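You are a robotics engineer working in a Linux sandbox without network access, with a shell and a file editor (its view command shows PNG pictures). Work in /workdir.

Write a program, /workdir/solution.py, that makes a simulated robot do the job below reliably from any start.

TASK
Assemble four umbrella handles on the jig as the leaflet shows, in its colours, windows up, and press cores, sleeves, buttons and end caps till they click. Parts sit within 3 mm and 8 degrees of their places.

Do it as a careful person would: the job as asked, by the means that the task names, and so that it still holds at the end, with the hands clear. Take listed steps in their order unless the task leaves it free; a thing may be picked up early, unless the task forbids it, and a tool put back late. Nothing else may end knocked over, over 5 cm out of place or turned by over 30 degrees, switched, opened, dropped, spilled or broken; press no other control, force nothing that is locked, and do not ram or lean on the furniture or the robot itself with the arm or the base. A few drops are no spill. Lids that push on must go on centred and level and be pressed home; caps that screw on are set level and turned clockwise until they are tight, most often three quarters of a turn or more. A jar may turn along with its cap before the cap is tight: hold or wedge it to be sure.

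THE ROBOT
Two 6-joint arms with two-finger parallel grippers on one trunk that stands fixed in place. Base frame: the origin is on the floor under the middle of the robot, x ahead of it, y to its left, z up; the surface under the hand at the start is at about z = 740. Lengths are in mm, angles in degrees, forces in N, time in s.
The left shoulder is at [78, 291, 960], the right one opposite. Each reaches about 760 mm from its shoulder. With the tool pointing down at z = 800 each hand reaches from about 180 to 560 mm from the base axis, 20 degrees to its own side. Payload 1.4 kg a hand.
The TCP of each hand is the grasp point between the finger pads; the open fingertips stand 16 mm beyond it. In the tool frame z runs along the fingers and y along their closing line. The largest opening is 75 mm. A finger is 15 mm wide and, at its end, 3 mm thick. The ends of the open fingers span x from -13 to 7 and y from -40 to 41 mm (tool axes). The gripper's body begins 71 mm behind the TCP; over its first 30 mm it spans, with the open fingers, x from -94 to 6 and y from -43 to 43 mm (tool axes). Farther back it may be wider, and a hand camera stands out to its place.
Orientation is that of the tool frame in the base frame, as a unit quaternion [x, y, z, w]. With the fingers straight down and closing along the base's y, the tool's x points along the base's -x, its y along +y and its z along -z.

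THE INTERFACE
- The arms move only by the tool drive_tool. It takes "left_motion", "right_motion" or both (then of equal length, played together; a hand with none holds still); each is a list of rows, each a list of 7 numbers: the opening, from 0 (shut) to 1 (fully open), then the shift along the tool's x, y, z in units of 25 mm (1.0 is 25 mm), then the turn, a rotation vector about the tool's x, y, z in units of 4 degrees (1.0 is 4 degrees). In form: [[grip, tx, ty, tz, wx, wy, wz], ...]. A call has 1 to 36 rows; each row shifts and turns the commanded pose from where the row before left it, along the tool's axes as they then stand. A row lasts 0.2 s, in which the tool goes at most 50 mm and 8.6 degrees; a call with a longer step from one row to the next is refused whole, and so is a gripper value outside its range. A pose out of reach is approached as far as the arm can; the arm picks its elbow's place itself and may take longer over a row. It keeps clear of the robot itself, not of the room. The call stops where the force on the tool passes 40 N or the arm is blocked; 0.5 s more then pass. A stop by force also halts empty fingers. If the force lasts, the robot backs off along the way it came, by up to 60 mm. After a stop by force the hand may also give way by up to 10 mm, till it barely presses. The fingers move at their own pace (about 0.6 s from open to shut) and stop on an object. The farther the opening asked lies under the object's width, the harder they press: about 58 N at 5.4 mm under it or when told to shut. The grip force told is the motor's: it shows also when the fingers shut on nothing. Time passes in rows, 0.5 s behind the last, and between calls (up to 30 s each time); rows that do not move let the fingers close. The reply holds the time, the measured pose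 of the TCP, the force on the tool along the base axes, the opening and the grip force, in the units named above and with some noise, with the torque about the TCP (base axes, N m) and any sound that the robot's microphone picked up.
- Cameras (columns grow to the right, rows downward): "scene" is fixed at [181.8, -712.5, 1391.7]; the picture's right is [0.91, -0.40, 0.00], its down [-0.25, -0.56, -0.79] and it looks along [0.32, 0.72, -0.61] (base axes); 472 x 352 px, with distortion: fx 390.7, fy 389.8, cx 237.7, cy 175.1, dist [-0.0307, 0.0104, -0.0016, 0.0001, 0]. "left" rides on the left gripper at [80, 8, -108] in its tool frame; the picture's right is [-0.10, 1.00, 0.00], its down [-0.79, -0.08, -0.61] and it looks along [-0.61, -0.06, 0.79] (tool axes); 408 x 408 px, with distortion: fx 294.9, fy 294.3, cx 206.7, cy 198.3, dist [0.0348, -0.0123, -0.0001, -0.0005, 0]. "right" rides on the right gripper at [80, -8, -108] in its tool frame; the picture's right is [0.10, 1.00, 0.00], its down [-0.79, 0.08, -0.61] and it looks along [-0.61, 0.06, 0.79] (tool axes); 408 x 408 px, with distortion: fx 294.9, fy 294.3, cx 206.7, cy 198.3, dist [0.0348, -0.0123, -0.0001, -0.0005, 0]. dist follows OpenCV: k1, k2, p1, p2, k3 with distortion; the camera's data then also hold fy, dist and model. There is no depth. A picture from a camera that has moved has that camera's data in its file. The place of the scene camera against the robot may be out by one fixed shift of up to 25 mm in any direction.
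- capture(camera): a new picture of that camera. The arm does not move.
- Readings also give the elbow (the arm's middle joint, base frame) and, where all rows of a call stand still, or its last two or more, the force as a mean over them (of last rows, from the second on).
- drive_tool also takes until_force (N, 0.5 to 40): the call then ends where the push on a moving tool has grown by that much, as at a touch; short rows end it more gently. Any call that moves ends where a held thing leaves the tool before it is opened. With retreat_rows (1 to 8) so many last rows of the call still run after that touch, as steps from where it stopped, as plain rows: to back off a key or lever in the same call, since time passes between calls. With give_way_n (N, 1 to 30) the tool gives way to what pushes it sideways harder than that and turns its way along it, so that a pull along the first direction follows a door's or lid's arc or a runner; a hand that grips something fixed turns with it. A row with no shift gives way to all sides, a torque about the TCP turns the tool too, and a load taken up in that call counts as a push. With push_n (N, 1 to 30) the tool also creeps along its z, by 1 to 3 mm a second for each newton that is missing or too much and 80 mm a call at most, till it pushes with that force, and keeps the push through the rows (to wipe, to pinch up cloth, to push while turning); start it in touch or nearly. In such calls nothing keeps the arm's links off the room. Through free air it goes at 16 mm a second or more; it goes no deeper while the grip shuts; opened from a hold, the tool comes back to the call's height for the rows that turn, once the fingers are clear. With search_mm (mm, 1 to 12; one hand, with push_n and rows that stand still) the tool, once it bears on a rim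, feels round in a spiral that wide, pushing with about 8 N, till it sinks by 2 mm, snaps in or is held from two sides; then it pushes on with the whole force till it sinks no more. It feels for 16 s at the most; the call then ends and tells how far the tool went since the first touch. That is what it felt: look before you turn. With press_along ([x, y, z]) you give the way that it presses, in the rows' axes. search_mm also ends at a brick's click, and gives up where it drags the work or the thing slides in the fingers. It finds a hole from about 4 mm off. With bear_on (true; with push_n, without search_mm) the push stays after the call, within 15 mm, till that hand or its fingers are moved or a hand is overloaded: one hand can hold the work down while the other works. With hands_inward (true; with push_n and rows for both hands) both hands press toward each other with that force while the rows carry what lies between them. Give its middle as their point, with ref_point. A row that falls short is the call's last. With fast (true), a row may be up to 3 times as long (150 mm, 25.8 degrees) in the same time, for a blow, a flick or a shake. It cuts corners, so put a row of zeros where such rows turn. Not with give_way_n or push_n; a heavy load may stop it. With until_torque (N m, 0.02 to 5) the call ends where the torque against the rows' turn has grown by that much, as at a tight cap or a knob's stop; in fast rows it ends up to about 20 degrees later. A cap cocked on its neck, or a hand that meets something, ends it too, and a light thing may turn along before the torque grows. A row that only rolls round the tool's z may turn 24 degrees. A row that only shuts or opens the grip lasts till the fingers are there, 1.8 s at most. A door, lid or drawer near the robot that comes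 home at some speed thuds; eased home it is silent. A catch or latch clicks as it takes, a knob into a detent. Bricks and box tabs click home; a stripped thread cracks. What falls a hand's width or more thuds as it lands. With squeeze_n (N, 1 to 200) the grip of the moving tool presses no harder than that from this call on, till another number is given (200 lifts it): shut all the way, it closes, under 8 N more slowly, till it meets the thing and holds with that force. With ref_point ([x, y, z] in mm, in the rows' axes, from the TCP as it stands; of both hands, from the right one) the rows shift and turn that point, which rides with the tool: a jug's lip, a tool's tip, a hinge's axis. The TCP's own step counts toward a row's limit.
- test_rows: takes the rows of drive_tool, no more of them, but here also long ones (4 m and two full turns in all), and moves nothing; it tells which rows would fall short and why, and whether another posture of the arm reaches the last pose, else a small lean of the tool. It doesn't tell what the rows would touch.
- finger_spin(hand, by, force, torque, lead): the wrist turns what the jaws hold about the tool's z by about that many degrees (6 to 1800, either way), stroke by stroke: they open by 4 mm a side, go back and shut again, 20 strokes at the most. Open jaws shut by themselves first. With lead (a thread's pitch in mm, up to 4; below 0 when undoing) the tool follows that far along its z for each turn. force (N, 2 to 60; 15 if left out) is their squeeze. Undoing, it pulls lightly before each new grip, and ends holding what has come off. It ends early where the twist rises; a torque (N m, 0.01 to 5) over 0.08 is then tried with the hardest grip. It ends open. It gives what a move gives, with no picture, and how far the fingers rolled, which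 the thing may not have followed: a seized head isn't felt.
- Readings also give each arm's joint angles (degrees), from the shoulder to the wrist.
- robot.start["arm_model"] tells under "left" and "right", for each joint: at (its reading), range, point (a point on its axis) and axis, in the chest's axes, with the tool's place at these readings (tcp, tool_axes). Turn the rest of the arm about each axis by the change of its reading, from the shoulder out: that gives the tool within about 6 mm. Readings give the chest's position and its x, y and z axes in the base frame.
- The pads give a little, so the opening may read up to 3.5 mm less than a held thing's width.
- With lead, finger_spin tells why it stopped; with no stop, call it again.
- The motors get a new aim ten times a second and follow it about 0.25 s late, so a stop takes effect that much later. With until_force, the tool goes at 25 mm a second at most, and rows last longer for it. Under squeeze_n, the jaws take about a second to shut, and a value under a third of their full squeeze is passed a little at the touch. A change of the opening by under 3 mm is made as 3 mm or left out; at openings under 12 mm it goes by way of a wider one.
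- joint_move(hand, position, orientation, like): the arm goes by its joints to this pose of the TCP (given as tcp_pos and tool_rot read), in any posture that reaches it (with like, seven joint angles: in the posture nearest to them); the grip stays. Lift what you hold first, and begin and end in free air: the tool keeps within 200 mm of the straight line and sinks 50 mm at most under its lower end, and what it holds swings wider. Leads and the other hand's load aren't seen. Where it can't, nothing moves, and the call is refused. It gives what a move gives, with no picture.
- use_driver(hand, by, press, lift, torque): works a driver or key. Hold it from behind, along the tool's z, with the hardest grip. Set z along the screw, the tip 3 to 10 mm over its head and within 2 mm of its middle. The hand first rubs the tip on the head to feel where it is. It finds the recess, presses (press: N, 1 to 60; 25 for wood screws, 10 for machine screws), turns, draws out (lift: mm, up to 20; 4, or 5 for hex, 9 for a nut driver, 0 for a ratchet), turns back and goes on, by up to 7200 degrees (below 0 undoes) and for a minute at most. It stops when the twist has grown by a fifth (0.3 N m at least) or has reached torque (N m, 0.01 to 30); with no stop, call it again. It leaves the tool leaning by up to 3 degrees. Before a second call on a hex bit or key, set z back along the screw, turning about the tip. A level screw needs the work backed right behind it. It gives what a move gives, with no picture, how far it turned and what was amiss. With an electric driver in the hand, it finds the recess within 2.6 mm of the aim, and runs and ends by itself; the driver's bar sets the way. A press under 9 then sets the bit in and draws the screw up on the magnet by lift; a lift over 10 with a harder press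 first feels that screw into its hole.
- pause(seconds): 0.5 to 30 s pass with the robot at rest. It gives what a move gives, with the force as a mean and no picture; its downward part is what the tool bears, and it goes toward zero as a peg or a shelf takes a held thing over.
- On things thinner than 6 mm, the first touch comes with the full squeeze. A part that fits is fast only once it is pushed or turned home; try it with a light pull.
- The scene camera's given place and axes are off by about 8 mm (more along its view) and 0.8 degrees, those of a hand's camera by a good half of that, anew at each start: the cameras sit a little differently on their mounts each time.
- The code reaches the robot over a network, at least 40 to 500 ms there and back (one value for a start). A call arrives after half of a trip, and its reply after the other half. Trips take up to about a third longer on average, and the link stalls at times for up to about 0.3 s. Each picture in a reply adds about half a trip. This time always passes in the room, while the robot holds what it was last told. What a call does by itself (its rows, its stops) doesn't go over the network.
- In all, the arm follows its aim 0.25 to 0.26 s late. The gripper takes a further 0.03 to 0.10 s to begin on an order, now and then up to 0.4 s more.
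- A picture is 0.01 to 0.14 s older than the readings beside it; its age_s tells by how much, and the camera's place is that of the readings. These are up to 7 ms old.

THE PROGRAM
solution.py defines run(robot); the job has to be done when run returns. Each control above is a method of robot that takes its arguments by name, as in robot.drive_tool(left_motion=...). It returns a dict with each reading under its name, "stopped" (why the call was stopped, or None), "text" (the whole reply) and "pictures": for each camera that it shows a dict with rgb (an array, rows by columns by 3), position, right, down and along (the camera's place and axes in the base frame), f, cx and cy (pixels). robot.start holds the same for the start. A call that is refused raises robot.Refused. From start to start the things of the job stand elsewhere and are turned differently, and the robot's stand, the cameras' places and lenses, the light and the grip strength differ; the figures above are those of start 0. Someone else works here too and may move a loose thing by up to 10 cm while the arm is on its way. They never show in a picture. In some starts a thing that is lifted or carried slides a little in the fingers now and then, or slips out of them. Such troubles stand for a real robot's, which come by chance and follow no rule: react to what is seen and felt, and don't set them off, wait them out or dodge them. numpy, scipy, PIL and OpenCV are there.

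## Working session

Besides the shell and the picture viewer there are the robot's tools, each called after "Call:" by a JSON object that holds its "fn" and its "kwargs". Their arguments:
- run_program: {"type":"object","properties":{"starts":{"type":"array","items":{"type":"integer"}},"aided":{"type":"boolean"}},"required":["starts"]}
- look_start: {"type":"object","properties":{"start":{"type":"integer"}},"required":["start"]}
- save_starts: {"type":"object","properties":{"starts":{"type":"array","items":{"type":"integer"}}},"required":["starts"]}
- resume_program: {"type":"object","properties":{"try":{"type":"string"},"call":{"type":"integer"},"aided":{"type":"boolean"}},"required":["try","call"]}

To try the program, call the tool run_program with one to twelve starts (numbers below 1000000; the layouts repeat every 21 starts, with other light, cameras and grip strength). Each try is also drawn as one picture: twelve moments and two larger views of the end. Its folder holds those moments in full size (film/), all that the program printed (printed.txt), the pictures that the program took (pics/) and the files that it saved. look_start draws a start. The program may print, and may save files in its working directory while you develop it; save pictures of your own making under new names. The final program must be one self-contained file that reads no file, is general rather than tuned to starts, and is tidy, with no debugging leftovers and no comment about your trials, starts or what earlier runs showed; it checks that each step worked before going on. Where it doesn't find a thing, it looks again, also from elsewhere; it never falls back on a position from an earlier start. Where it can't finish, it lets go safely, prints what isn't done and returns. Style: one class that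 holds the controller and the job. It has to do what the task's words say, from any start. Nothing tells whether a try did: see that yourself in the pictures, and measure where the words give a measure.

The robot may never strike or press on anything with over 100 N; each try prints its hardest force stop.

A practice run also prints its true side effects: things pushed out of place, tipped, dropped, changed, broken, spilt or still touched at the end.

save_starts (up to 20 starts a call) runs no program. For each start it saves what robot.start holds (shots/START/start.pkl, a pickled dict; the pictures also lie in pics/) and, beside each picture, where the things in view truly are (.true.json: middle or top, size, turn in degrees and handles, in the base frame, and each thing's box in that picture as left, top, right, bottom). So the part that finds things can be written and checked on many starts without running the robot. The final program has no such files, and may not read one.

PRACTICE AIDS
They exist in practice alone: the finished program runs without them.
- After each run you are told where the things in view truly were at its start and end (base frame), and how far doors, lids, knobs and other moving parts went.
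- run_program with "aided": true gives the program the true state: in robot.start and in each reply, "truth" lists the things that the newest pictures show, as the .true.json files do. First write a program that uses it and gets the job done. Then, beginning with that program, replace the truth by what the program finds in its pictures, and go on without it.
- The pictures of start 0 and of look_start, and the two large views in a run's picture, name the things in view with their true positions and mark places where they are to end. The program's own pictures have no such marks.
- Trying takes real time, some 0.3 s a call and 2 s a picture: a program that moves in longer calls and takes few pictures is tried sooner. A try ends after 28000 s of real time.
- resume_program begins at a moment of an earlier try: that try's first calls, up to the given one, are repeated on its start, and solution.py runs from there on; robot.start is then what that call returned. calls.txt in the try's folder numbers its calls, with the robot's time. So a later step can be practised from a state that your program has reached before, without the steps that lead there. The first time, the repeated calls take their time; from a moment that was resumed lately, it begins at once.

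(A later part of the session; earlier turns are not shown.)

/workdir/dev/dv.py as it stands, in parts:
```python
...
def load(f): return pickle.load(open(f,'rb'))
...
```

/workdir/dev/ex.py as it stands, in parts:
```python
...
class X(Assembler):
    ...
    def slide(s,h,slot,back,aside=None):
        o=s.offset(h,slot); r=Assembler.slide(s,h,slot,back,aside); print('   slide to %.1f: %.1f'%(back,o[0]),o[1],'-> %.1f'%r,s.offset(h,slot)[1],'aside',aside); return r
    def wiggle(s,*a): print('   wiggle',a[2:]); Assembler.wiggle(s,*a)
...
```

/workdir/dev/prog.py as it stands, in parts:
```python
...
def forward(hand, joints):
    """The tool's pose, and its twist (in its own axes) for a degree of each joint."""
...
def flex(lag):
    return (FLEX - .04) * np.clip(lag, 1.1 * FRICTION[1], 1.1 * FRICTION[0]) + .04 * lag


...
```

```bash
cd /workdir && cat runs/020_start6/printed.txt | tail -5; tail -3 runs/020_start6/calls.txt | cut -c1-200; for s in 1 3 5 8 10 11 13 14; do echo "#### $s"; grep -E "^==|slide|press|wiggle|  in |Error|FAILED|NO PLAN|SLID|False" runs/020_start$s/out.txt | sed -e 's/np.float64//; s/array//; s/   slide to //; s/aside None//' | cut -c1-110 | head -48; done
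```

```text
51 66.1 s capture
52 68.9 s drive_tool
53 70.2 s capture
#### 1
== core 2 left cost 0.0 [  2.43   0.     4.29   0.   -30.     0.  ] [ 357.82 -100.43  767.  ] cpu 0.1 call 56
3.0: 13.3 [ 0.51 -0.15] -> 9.0 [ 0.12 -0.71] 
3.0: 9.0 [ 0.12 -0.71] -> 8.6 [ 0.   -0.26] 
3.0: 11.8 [0.15 0.07] -> 7.3 [ 0.39 -0.17] 
3.0: 7.3 [ 0.39 -0.17] -> 3.0 [0.43 0.31] 
-1.5: 3.0 [0.43 0.31] -> 1.8 [0.29 0.13] aside [0.  0.5]
   press True at 22.0 of 23.0 [1.68 0.58 0.16]
  in True ((0.29550286946075843), ([1.24, 0.68])) [([483.0, 80.0, 782.0], -91.0, 90)]
== catch 2 left cost 0.0 [ -1.33   0.    16.01   0.   -15.     0.  ] [400.82 -34.34 753.  ] cpu 0.1 call 104
   grip gap 0.0 Q 0.19 [ 4.62  1.24  3.   -0.53  0.9  -0.11] SLID
14.2: 24.7 [ 0.82 -0.31] -> 14.8 [ 1.98 -1.45] 
10.5: 14.8 [ 1.98 -1.45] -> 11.0 [2.05 0.29] aside [0. 0.]
  in True ((11.464484031335134), ([1.92, 0.61])) []
== sleeve 2 left cost 0.0 [ -8.93   0.     6.11   0.   -12.     0.  ] [367.82 270.66 770.  ] cpu 0.1 call 134
24.2: 33.4 [-0.29 -0.07] -> 29.8 [-0.66 -0.36] 
24.2: 29.8 [-0.66 -0.36] -> 30.1 [-0.83 -0.28] 
24.2: 32.6 [0.39 0.18] -> 28.8 [-0.56  0.61] 
24.2: 28.8 [-0.56  0.61] -> 22.6 [-0.37  1.62] 
-1.5: 22.6 [-0.37  1.62] -> 6.8 [-0.27  0.03] aside [0.5 0. ]
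-2.5: 6.8 [-0.27  0.03] -> 7.5 [-0.65  0.09] aside [0.5 0. ]
   wiggle (3, 3)
-2.5: 7.9 [-0.4  -0.91] -> 7.8 [-0.74 -0.2 ] aside [0.5 0. ]
   wiggle (3, 5)
-2.5: 7.8 [-0.38 -0.8 ] -> 8.2 [-0.19 -0.93] aside [0.5 0. ]
   wiggle (3, 7)
-2.5: 8.6 [-0.53 -1.74] -> 9.7 [ 2.15 -1.72] aside [0.5 0. ]
   press False at 22.3 of 22.3 [ 0.41  0.1  -0.65]
  in False ((10.028752699740675), ([ 2.16, -2.17])) [([459.0, 80.0, 787.0], -10.0, 81)]
#### 3
== core 2 left cost 0.8 [  4.07   0.     6.11   0.   -12.     0.  ] [ 305.75 -102.55  767.  ] cpu 3.4 call 54
3.0: 11.8 [-0.35 -0.22] -> 6.4 [-0.22  0.14] 
3.0: 6.4 [-0.22  0.14] -> 2.9 [0.07 0.89] 
-1.5: 2.9 [0.07 0.89] -> 0.6 [-0.76  0.19] aside [0. 0.]
   press True at 24.0 of 24.9 [ 1.02  0.22 -0.15]
  in True ((-0.6067119581910347), ([-0.17, -0.01])) [([433.0, -20.0, 782.0], -89.0, 90)]
== catch 2 right cost 0.0 [ -0.76   0.    15.8    0.   -10.     0.  ] [ 383.73 -433.99  753.  ] cpu 0.1 call 9
14.2: 23.4 [ 0.36 -0.23] -> 14.1 [0.8  0.66] 
10.5: 14.1 [0.8  0.66] -> 10.2 [-0.4   0.13] aside [0. 0.]
  in True ((10.254860885799122), ([-0.21, -0.19])) [([443.0, -20.0, 797.0], -1.0, 1)]
== sleeve 2 left cost 1.0 [ -7.55   1.22   6.89 -10.    -0.     0.  ] [280.73 188.01 770.  ] cpu 0.1 call 126
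24.2: 33.0 [ 0.46 -0.17] -> 28.8 [-0.69 -0.32] 
24.2: 28.8 [-0.69 -0.32] -> 28.6 [-0.68 -0.38] 
24.2: 32.5 [0.9  0.66] -> 23.5 [-1.01  0.4 ] 
-1.5: 23.5 [-1.01  0.4 ] -> 18.1 [-1.17 -0.66] aside [0.5  0.25]
-2.5: 18.1 [-1.17 -0.66] -> 19.6 [-1.91 -0.  ] aside [0.5  0.25]
   wiggle (3, 3)
    left = self.slide(hand, slot, -2.5, aside)
  File "/workdir/dev/ex.py", line 64, in slide
    o=s.offset(h,slot); r=Assembler.slide(s,h,slot,back,aside); print('%.1f: %.1f'%(back,o[0]),o[1],'-> %.1f'%
  File "/workdir/dev/prog.py", line 1124, in slide
    raise RuntimeError('a pose is out of reach')
RuntimeError: a pose is out of reach
#### 5
== core 2 right cost 0.0 [  2.43   0.     4.29   0.   -30.     0.  ] [ 354.73 -195.8   767.  ] cpu 0.1 call 54
3.0: 12.0 [-0.38  0.  ] -> 4.1 [-0.54 -0.34] 
-1.5: 4.1 [-0.54 -0.34] -> 1.3 [-0.16 -0.36] aside [0. 0.]
   press True at 20.0 of 25.6 [ 1.87 -0.37  0.21]
  in True ((-0.9120532166385971), ([-0.65, -0.39])) [([483.0, -20.0, 782.0], -90.0, 90)]
== catch 2 right cost 0.0 [ -1.33   0.    16.01   0.   -15.     0.  ] [ 516.73 -520.8   753.  ] cpu 0.1 call 9
14.2: 23.8 [-0.17 -0.13] -> 13.2 [-0.14  0.01] 
10.5: 13.2 [-0.14  0.01] -> 11.9 [1.23 0.63] aside [0. 0.]
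  in True ((11.810490670649644), ([1.42, 0.69])) [([495.0, -20.0, 798.0], 179.0, 1)]
== sleeve 2 left cost 0.0 [ -9.54   0.     5.56   0.   -18.     0.  ] [346.73 310.2  770.  ] cpu 0.1 call 125
24.2: 31.8 [-0.33  0.05] -> 29.2 [-0.34  0.02] 
24.2: 29.2 [-0.34  0.02] -> 29.3 [-0.27  0.04] 
24.2: 33.5 [ 0.54 -0.1 ] -> 29.7 [ 1.13 -2.17] 
24.2: 29.7 [ 1.13 -2.17] -> 30.1 [ 0.97 -4.79] 
24.2: 33.9 [0.6  0.24] -> 28.8 [ 0.72 -0.1 ] 
24.2: 28.8 [ 0.72 -0.1 ] -> 29.1 [0.67 0.01] 
24.2: 31.6 [-1.11 -0.95] -> 28.9 [-1.03 -3.1 ] 
24.2: 28.9 [-1.03 -3.1 ] -> 29.3 [-0.95 -5.65] 
24.2: 31.0 [-1.65  0.15] -> 29.2 [-0.72 -2.43] 
24.2: 29.2 [-0.72 -2.43] -> 29.2 [-0.43 -4.96] 
24.2: 32.2 [-1.51 -0.72] -> 29.2 [-0.97 -2.76] 
24.2: 29.2 [-0.97 -2.76] -> 29.4 [-0.42 -5.16] 
24.2: 33.7 [-2.96 -0.35] -> 29.6 [-2.14 -3.23] 
24.2: 29.6 [-2.14 -3.23] -> 29.5 [-1.51 -5.76] 
24.2: 32.4 [-0.28 -0.73] -> 29.2 [-0.19 -2.37] 
24.2: 29.2 [-0.19 -2.37] -> 29.3 [-0.4  -3.87] 
24.2: 32.4 [-1.29 -1.07] -> 29.5 [-0.47 -3.42] 
24.2: 29.5 [-0.47 -3.42] -> 29.7 [-0.33 -5.16] 
24.2: 34.4 [ 1.43 -3.08] -> 29.9 [ 1.38 -4.4 ] 
24.2: 29.9 [ 1.38 -4.4 ] -> 30.1 [ 1.5  -6.69] 
24.2: 32.1 [ 0.07 -0.85] -> 29.4 [ 0.06 -2.76] 
24.2: 29.4 [ 0.06 -2.76] -> 29.6 [-0.27 -4.21] 
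24.2: 33.9 [ 0.05 -2.23] -> 29.7 [ 0.29 -3.98] 
24.2: 29.7 [ 0.29 -3.98] -> 29.8 [ 0.66 -6.73] 
24.2: 32.6 [ 0.14 -0.56] -> 29.1 [ 0.25 -2.  ] 
24.2: 29.1 [ 0.25 -2.  ] -> 29.1 [ 0.77 -2.9 ] 
24.2: 31.2 [-2.08 -0.12] -> 29.2 [-1.03 -2.23] 
24.2: 29.2 [-1.03 -2.23] -> 29.1 [-0.46 -4.6 ] 
24.2: 33.9 [ 0.74 -2.44] -> 29.4 [ 1.41 -3.88] 
24.2: 29.4 [ 1.41 -3.88] -> 29.5 [ 1.62 -5.19] 
24.2: 34.5 [ 0.53 -2.04] -> 29.2 [ 0.89 -2.98] 
24.2: 29.2 [ 0.89 -2.98] -> 29.3 [ 1.02 -3.99] 
    raise RuntimeError('the %s does not go in' % kind.name)
RuntimeError: the sleeve does not go in
#### 8
== core 2 right cost 0.0 [  2.43   0.     4.29   0.   -30.     0.  ] [ 363.74 -202.64  767.  ] cpu 0.1 call 54
3.0: 10.9 [-0.08  0.33] -> 9.4 [0.26 0.29] 
3.0: 9.4 [0.26 0.29] -> 9.3 [0.31 0.2 ] 
3.0: 11.4 [-0.56 -0.39] -> 2.5 [-0.23  0.07] 
-1.5: 2.5 [-0.23  0.07] -> 2.3 [-0.21  0.08] aside [-0.5  -0.25]
-2.5: 2.3 [-0.21  0.08] -> 2.2 [-0.25  0.23] aside [-0.5  -0.25]
   wiggle (3, 3)
-2.5: 2.6 [-1.05 -0.71] -> 2.1 [-0.67  0.26] aside [-0.5  -0.25]
   press True at 20.0 of 24.6 [ 0.37  1.01 -0.66]
  in True ((1.4052767415120009), ([-0.,  0.])) [([483.0, -20.0, 782.0], -92.0, 90)]
== catch 2 right cost 0.2 [ -1.86   0.    16.09   0.   -20.     0.  ] [481.49 -79.18 761.  ] cpu 0.0 call 108
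14.2: 23.3 [-0.07 -0.13] -> 15.6 [0.55 0.94] 
10.5: 15.6 [0.55 0.94] -> 11.1 [ 0.73 -0.04] aside [0. 0.]
  in True ((11.119308121268215), ([0.65, 0.07])) [([495.0, -20.0, 797.0], 180.0, 1)]
== sleeve 2 left cost 0.0 [ -8.93   0.     6.11   0.   -12.     0.  ] [349.49 264.82 770.  ] cpu 0.1 call 135
24.2: 33.5 [-0.2   0.29] -> 29.5 [-0.73 -0.32] 
24.2: 29.5 [-0.73 -0.32] -> 29.7 [-0.67 -0.58] 
24.2: 32.8 [-0.39  0.31] -> 29.4 [-0.87  0.06] 
24.2: 29.4 [-0.87  0.06] -> 29.5 [-0.9   0.14] 
24.2: 32.8 [0.46 0.33] -> 29.1 [-1.09 -0.07] 
24.2: 29.1 [-1.09 -0.07] -> 29.2 [-1.18 -0.19] 
24.2: 34.9 [ 2.32 -2.17] -> 30.7 [ 0.42 -4.14] 
24.2: 30.7 [ 0.42 -4.14] -> 30.9 [-0.58 -7.15] 
24.2: 33.0 [ 0.75 -0.07] -> 29.0 [-0.44 -0.07] 
24.2: 29.0 [-0.44 -0.07] -> 29.1 [-0.54 -0.02] 
24.2: 31.3 [-0.59  2.93] -> 25.6 [-0.98  0.96] 
-1.5: 25.6 [-0.98  0.96] -> 26.3 [-0.07 -0.18] aside [0.75 0.25]
-2.5: 26.3 [-0.07 -0.18] -> 23.0 [-0.3  0.9] aside [0.75 0.25]
   wiggle (3, 3)
    left = self.slide(hand, slot, -2.5, aside)
  File "/workdir/dev/ex.py", line 64, in slide
    o=s.offset(h,slot); r=Assembler.slide(s,h,slot,back,aside); print('%.1f: %.1f'%(back,o[0]),o[1],'-> %.1f'%
  File "/workdir/dev/prog.py", line 1124, in slide
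    raise RuntimeError('a pose is out of reach')
RuntimeError: a pose is out of reach
#### 10
right JIG FAILED False
== core 2 left cost 0.0 [  2.43   0.     4.29   0.   -30.     0.  ] [ 355.01 -154.66  767.  ] cpu 0.2 call 54
3.0: 11.4 [ 1.45 -0.03] -> 3.5 [0.35 0.34] 
-1.5: 3.5 [0.35 0.34] -> 1.0 [ 0.13 -0.  ] aside [0. 0.]
   press False at 25.9 of 26.0 [0.53 0.04 0.05]
  in False ((0.654005844718121), ([0.31, 0.07])) [([482.0, 30.0, 781.0], 122.0, 91)]
#### 11
== core 2 left cost 0.1 [  2.43   0.     4.29   0.   -30.     0.  ] [ 388.24 -131.19  767.  ] cpu 0.1 call 54
3.0: 12.7 [0.11 0.31] -> 2.1 [-0.71  0.98] 
-1.5: 2.1 [-0.71  0.98] -> 1.8 [-1.19  0.23] aside [0. 0.]
   press True at 20.0 of 23.8 [1.77 0.54 0.06]
  in True ((0.04076225113883325), ([-0.36,  0.22])) [([533.0, 30.0, 782.0], 90.0, 90)]
== catch 2 left cost 0.6 [ -4.15   0.    15.86   0.   -30.     0.  ] [379.22 -35.76 753.  ] cpu 0.0 call 98
   grip gap 0.0 Q 0.11 [-9.38 -4.94  6.78  1.67  4.89  1.55] SLID
   grip gap 0.0 Q 0.19 [ 3.8   0.9   4.31  0.21 -0.98 -1.08] SLID
14.2: 23.4 [0.1  0.24] -> 23.1 [ 1.03 -0.51] 
14.2: 23.1 [ 1.03 -0.51] -> 23.2 [ 0.72 -0.89] 
14.2: 21.7 [-0.3   0.24] -> 22.5 [ 0.02 -0.42] 
14.2: 22.5 [ 0.02 -0.42] -> 22.5 [ 0.11 -0.4 ] 
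14.2: 23.0 [-0.3  0.7] -> 21.1 [-1.93  0.29] 
14.2: 21.1 [-1.93  0.29] -> 21.2 [-1.84  0.2 ] 
14.2: 23.7 [ 0.05 -0.86] -> 21.3 [-0.63  0.07] 
14.2: 21.3 [-0.63  0.07] -> 21.4 [-0.65 -0.12] 
14.2: 22.6 [1.15 0.72] -> 23.3 [2.34 0.25] 
14.2: 23.3 [2.34 0.25] -> 23.3 [2.4  0.29] 
14.2: 22.5 [0.97 0.86] -> 22.3 [1.39 0.85] 
14.2: 22.3 [1.39 0.85] -> 22.4 [1.22 0.57] 
14.2: 23.7 [ 0.6  -0.01] -> 22.7 [0.91 0.18] 
14.2: 22.7 [0.91 0.18] -> 22.7 [0.9  0.19] 
14.2: 22.3 [ 0.26 -0.39] -> 22.6 [ 0.56 -0.03] 
14.2: 22.6 [ 0.56 -0.03] -> 22.6 [0.82 0.49] 
14.2: 21.9 [-0.98  0.2 ] -> 21.3 [-0.94  0.61] 
14.2: 21.3 [-0.94  0.61] -> 21.4 [-1.16  0.19] 
14.2: 22.7 [-0.05  1.15] -> 22.9 [1.15 0.58] 
14.2: 22.9 [1.15 0.58] -> 22.9 [1.2  0.64] 
14.2: 22.0 [-0.4   1.39] -> 22.1 [0.24 1.12] 
14.2: 22.1 [0.24 1.12] -> 22.1 [0.21 1.14] 
14.2: 23.3 [-0.8  -1.35] -> 22.2 [-0.69 -1.07] 
14.2: 22.2 [-0.69 -1.07] -> 22.1 [-0.43 -0.56] 
14.2: 21.4 [-2.35 -0.33] -> 21.5 [-2.04 -1.08] 
14.2: 21.5 [-2.04 -1.08] -> 21.5 [-1.9  -1.09] 
14.2: 22.9 [-0.79  2.99] -> 21.3 [-0.34  2.43] 
14.2: 21.3 [-0.34  2.43] -> 21.3 [-0.08  2.8 ] 
14.2: 23.2 [ 2.01 -0.5 ] -> 24.1 [ 2.02 -0.51] 
14.2: 24.1 [ 2.02 -0.51] -> 24.1 [ 2.02 -0.51] 
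14.2: 25.0 [-1.39 -0.75] -> 22.2 [-1.49 -0.85] 
14.2: 22.2 [-1.49 -0.85] -> 22.2 [-1.75 -1.24] 
    raise RuntimeError('the %s does not go in' % kind.name)
RuntimeError: the catch does not go in
#### 13
== core 2 right cost 1.1 [  4.07   0.     6.11   0.   -12.     0.  ] [ 302.   -176.13  767.  ] cpu 0.1 call 54
3.0: 11.5 [0.09 0.06] -> 2.9 [-0.34  0.67] 
-1.5: 2.9 [-0.34  0.67] -> 0.7 [0.07 0.94] aside [0. 0.]
   press False at 25.4 of 25.4 [ 0.91 -0.83 -0.85]
  in False ((0.5635758786459242), ([-0.57,  0.31])) [([432.0, 30.0, 782.0], 6.0, 89)]
#### 14
== core 2 left cost 0.0 [  2.43   0.     4.29   0.   -30.     0.  ] [ 361.89 -154.72  767.  ] cpu 0.1 call 54
3.0: 12.8 [0.45 0.22] -> 4.0 [0.55 0.84] 
-1.5: 4.0 [0.55 0.84] -> 2.7 [0.03 0.57] aside [0. 0.]
-2.5: 2.7 [0.03 0.57] -> 2.5 [-0.05  0.63] aside [0. 0.]
   wiggle (3, 3)
-2.5: 2.4 [0.39 0.47] -> 2.7 [0.12 0.72] aside [0. 0.]
   wiggle (3, 5)
-2.5: 2.6 [0.14 0.62] -> 2.8 [-0.03  0.5 ] aside [0. 0.]
   wiggle (3, 7)
-2.5: 2.7 [0.19 1.07] -> 2.5 [-0.1   0.65] aside [0. 0.]
   press True at 22.0 of 25.2 [ 1.45  0.25 -0.17]
  in True ((0.916150713711616), ([0.12, 0.24])) [([483.0, 30.0, 782.0], 87.0, 90)]
== catch 2 left cost 0.0 [ -0.76   0.    15.8    0.   -10.     0.  ] [394.88 -21.07 753.  ] cpu 0.1 call 105
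14.2: 23.3 [-1.22  0.46] -> 21.0 [-0.92  0.2 ] 
14.2: 21.0 [-0.92  0.2 ] -> 20.9 [-0.91 -0.06] 
14.2: 23.1 [ 0.8  -0.22] -> 20.8 [-0.21 -0.84] 
14.2: 20.8 [-0.21 -0.84] -> 20.8 [-0.21 -0.79] 
14.2: 22.3 [0.88 0.28] -> 15.5 [1.94 0.27] 
10.5: 15.5 [1.94 0.27] -> 11.0 [-0.32 -1.37] aside [0.75 0.25]
  in True ((10.953337283237483), ([-0.21, -1.29])) [([493.0, 30.0, 797.0], 180.0, 1)]
== sleeve 2 left cost 0.0 [ -8.93   0.     6.11   0.   -12.     0.  ] [361.88 330.93 770.  ] cpu 0.1 call 146
24.2: 31.6 [-0.33  0.22] -> 26.4 [-0.66  1.55] 
-1.5: 26.4 [-0.66  1.55] -> 27.3 [ 0.78 -0.3 ] aside [0. 0.]
-2.5: 27.3 [ 0.78 -0.3 ] -> 27.1 [ 1.35 -0.16] aside [0. 0.]
   wiggle (3, 3)
-2.5: 26.7 [0.29 0.04] -> 17.0 [ 2.18 -1.09] aside [0. 0.]
   wiggle (3, 5)
-2.5: 17.1 [ 1.63 -1.54] -> 8.8 [ 4.96 -2.3 ] aside [0. 0.]
   wiggle (3, 7)
    left = self.slide(hand, slot, -2.5, aside)
  File "/workdir/dev/ex.py", line 64, in slide
    o=s.offset(h,slot); r=Assembler.slide(s,h,slot,back,aside); print('%.1f: %.1f'%(back,o[0]),o[1],'-> %.1f'%
  File "/workdir/dev/prog.py", line 1124, in slide
    raise RuntimeError('a pose is out of reach')
RuntimeError: a pose is out of reach
```

```bash
cd /workdir && free -m; cat dev/lg.py; cat runs/020_start6/printed.txt; ls -la runs/020_start6 | tail -8; python dev/lg.py 020_start0 left 70 100 2>&1 | cut -c1-190
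```

```text
               total        used        free      shared  buff/cache   available
Mem:            3984         335        3380          13         492        3648
Swap:              0           0           0
from dv import *
L=load(sys.argv[1]+'/log.pkl'); h=sys.argv[2]; a,b=int(sys.argv[3]),int(sys.argv[4]); prev=None
for e in L:
    c,q,sl,f=e[h]
    if a<=e['n']<=b and prev is not None: print(e['n'],'lag',c-q,'dq',q-prev,'tcp',forward(h,q)[0][:3,3],'F',np.array(f))
    prev=q
print('q',q if b>L[-1]['n'] else [e[h][1] for e in L if e['n']<=b][-1])
-rw-r--r--  1 agent agent  502894 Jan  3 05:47 cap_028_jig.pkl
drwxr-xr-x  2 agent agent    4096 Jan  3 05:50 film
-rw-r--r--  1 agent agent 1251761 Jan  1  1970 film.png
-rw-r--r--  1 agent agent     285 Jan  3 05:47 out.txt
drwxr-xr-x  2 agent agent    4096 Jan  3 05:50 pics
-rw-r--r--  1 agent agent       0 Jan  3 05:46 printed.txt
-rw-r--r--  1 agent agent    2582 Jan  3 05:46 solution.py
-rw-r--r--  1 agent agent 1504361 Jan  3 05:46 start.pkl
Traceback (most recent call last):
  File "/workdir/dev/lg.py", line 2, in <module>
    L=load(sys.argv[1]+'/log.pkl'); h=sys.argv[2]; a,b=int(sys.argv[3]),int(sys.argv[4]); prev=None
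  File "/workdir/dev/dv.py", line 6, in load
    def load(f): return pickle.load(open(f,'rb'))
                                    ~~~~^^^^^^^^
FileNotFoundError: [Errno 2] No such file or directory: '020_start0/log.pkl'
```

```bash
cd /workdir && cat > dev/lg.py <<'E'
from dv import *
L=load('/workdir/runs/'+sys.argv[1]+'/log.pkl'); h=sys.argv[2]; a,b=int(sys.argv[3]),int(sys.argv[4]); prev=None
for e in L:
    c,q,sl,f=e[h]; l=q-flex(c-q)
    if a<=e['n']<=b and prev is not None: print(e['n'],'dc',c-pc,'lag',c-q,'dl',l-prev,'d',forward(h,l)[0][:3,3]-forward(h,prev)[0][:3,3])
    prev=l; pc=c
print('q',q if b>L[-1]['n'] else [e[h][1] for e in L if e['n']<=b][-1])
E
python dev/lg.py 020_start0 left 70 104 2>&1 | cut -c1-190; dmesg 2>/dev/null | tail -3
```

```text
70 dc [ 0.82  1.24  1.85 -3.27 -1.01 -0.56] lag [ 0.27  1.05  0.54 -0.87 -0.41 -0.49] dl [ 0.48  1.03  1.52 -3.29 -1.25 -0.6 ] d [ -3.78  -6.34 -12.35]
71 dc [-1.18  0.3  -2.31  1.66  1.28 -0.15] lag [-0.26  1.31 -1.16  0.78  0.75 -0.33] dl [-0.49  0.02 -0.49 -0.12 -0.05 -0.33] d [5.13 1.45 2.5 ]
73 dc [-0.46  0.69 -1.15  0.2   0.24 -0.17] lag [-0.14  1.38 -1.3   0.79  1.   -0.3 ] dl [-0.61  0.61 -1.    0.19 -0.02 -0.2 ] d [ 5.93  2.26 -0.18]
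75 dc [ 0.   -0.51  0.55 -0.07 -1.88  1.33] lag [-0.19  0.89 -0.72  0.54 -0.56  0.33] dl [ 0.06  0.04 -0.07  0.2  -0.11  0.62] d [-0.82 -0.94 -0.24]
76 dc [-0.5  -0.01  0.   -0.29 -0.85 -0.94] lag [-0.27  0.85 -0.68  0.29 -0.42 -0.21] dl [-0.39  0.03 -0.04 -0.02 -1.02 -0.33] d [ 0.47  0.47 -0.44]
77 dc [ 0.12  0.    0.   -0.02  0.13  1.02] lag [-0.22  0.82 -0.65  0.22 -0.4   0.32] dl [ 0.05  0.03 -0.03  0.05  0.11  0.42] d [-0.12 -0.34 -0.13]
79 dc [ 1.05  0.    0.    0.    1.59 -1.4 ] lag [ 0.28  0.84 -0.67  0.2   0.81 -0.38] dl [ 0.4  -0.01  0.02  0.02  0.21 -0.61] d [-1.75 -1.81  0.03]
80 dc [-0.14  0.    0.   -0.9   0.29  0.01] lag [ 0.15  0.86 -0.68 -0.61  0.59 -0.37] dl [ 0.04 -0.03  0.   -0.02  0.53 -0.  ] d [0.75 0.92 0.43]
81 dc [-1.43  1.88 -3.15  2.38 -1.69 -0.85] lag [-0.5   1.6  -1.48  0.02 -0.31 -0.41] dl [-0.59  1.08 -2.29  1.7  -0.64 -0.79] d [5.35 0.74 0.12]
82 dc [-0.18  0.27 -0.79  1.12 -0.45 -0.41] lag [-0.56  1.56 -1.5   0.22 -0.44 -0.43] dl [-0.12  0.31 -0.77  0.91 -0.31 -0.4 ] d [0.28 0.31 0.01]
83 dc [ 2.08 -4.6   5.7  -4.28  2.48  2.21] lag [ 0.21 -1.29  0.02 -0.66  1.04  0.39] dl [ 1.11 -1.48  4.08 -3.33  0.81  1.29] d [-10.41  -2.3   -3.68]
84 dc [-0.04  0.18  0.   -1.36  1.1  -1.22] lag [ 0.18 -1.06  0.05 -0.81  0.7  -0.43] dl [ 0.   -0.07 -0.03 -1.2   1.46 -0.3 ] d [6.41 0.66 3.07]
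85 dc [ 0.    0.    0.    1.65 -1.49  0.2 ] lag [ 0.08 -1.09  0.06  0.36 -0.59 -0.23] dl [ 0.13  0.04 -0.02  0.38 -0.01 -0.02] d [-1.87 -0.04 -0.78]
86 dc [-0.    0.    0.   -1.21  1.5   0.  ] lag [ 0.06 -1.09  0.03 -0.39  0.74 -0.24] dl [ 0.02 -0.    0.04 -0.41 -0.04  0.01] d [ 1.   -1.05  0.4 ]
87 dc [-1.24  3.82 -3.52  1.98 -1.83 -0.92] lag [-0.54  1.78 -1.75 -0.04 -0.7  -0.35] dl [-0.48  0.69 -1.63  1.6  -0.18 -0.79] d [3.52 2.5  0.29]
88 dc [-0.2   0.18 -0.69  1.24 -0.05 -0.54] lag [-0.59  1.66 -1.52  0.02 -0.36 -0.39] dl [-0.15  0.3  -0.93  1.18 -0.43 -0.5 ] d [0.26 0.32 0.4 ]
89 dc [ 1.52 -4.14  4.16 -2.24 -0.57  2.49] lag [ 0.13 -1.75  1.04 -1.14 -0.74  0.5 ] dl [ 0.62 -0.42  1.44 -1.   -0.15  1.48] d [-6.24 -3.71 -2.5 ]
90 dc [ 0.48  0.67 -0.64  0.2   3.66 -0.24] lag [ 0.2  -0.97 -0.11 -0.35  0.93  0.16] dl [ 0.39 -0.17  0.58 -0.65  1.77  0.14] d [0.43 1.79 0.15]
91 dc [-1.52 -0.82  0.    0.   -3.49 -0.77] lag [-0.32 -1.42 -0.17 -0.21 -0.66 -0.22] dl [-0.84 -0.33  0.06 -0.15 -1.69 -0.34] d [2.37 1.44 1.84]
92 dc [0.92 0.32 0.   0.   0.4  0.69] lag [ 0.23 -1.09 -0.19 -0.23 -0.33  0.07] dl [ 0.21 -0.03  0.03  0.02  0.03  0.36] d [-1.1  -1.64  0.13]
93 dc [-1.5   3.95 -3.51  1.9  -0.62 -1.31] lag [-0.68  1.63 -1.35 -0.48 -0.17 -0.44] dl [-0.38  0.96 -2.27  2.17 -0.8  -0.73] d [ 2.75 -0.3   0.24]
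94 dc [-0.16  0.58 -1.56  1.91 -0.69 -0.54] lag [-0.68  1.54 -1.21 -0.68 -0.26 -0.38] dl [-0.17  0.67 -1.71  2.12 -0.59 -0.61] d [0.02 0.15 0.1 ]
95 dc [ 1.76 -4.78  5.74 -3.96  2.06  2.14] lag [ 0.19 -1.8   0.55 -1.12  0.8   0.47] dl [ 0.69 -1.13  3.86 -3.49  0.85  1.18] d [-7.56  0.32 -5.3 ]
97 dc [-0.01 -0.18 -0.21  0.44  0.66 -0.13] lag [ 0.15 -1.44  0.37 -0.43  0.47  0.23] dl [ 0.04 -0.56 -0.02 -0.29  1.03  0.14] d [3.86 0.33 5.61]
98 dc [ 0.    0.35  0.   -0.1  -1.41 -0.67] lag [ 0.15 -1.13  0.41 -0.49 -0.53 -0.35] dl [ 0.    0.01 -0.04 -0.04 -0.25 -0.02] d [-0.12 -0.83  0.05]
99 dc [0.   0.01 0.   0.06 0.26 0.71] lag [ 0.15 -1.14  0.41 -0.42 -0.27  0.36] dl [-0.    0.01 -0.   -0.01 -0.04 -0.09] d [-0.05 -0.04 -0.11]
100 dc [-1.42  4.02 -4.2   2.12 -0.69 -1.65] lag [-0.62  1.54 -1.49 -0.01 -0.18 -0.39] dl [-0.46  1.09 -2.18  1.68 -0.79 -0.81] d [ 3.95 -0.28 -0.55]
101 dc [-0.17  0.54 -1.17  1.3  -0.66 -0.54] lag [-0.61  1.58 -1.34 -0.4  -0.23 -0.43] dl [-0.18  0.49 -1.32  1.72 -0.6  -0.49] d [-0.15  0.27  0.11]
102 dc [ 1.52 -5.82  8.08 -6.92  1.36  2.14] lag [ 0.33 -1.43  0.59 -0.96  0.82  0.61] dl [ 0.33 -2.51  6.02 -6.31  0.16  0.96] d [-5.61  0.41 -1.09]
103 dc [-0.2   0.34 -0.16 -0.26  0.6  -0.36] lag [ 0.19 -1.14  0.41 -0.64  0.73  0.25] dl [-0.01  0.01  0.02 -0.6   0.7   0.05] d [2.91 0.4  0.99]
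104 dc [0.31 0.01 0.   0.23 0.64 0.  ] lag [ 0.15 -1.11  0.4  -0.4   0.46  0.25] dl [ 0.37 -0.02  0.02 -0.03  0.95 -0.  ] d [-0.25 -0.33  0.48]
q [ 37.08  42.43  95.04  12.52 108.51  34.1 ]
```

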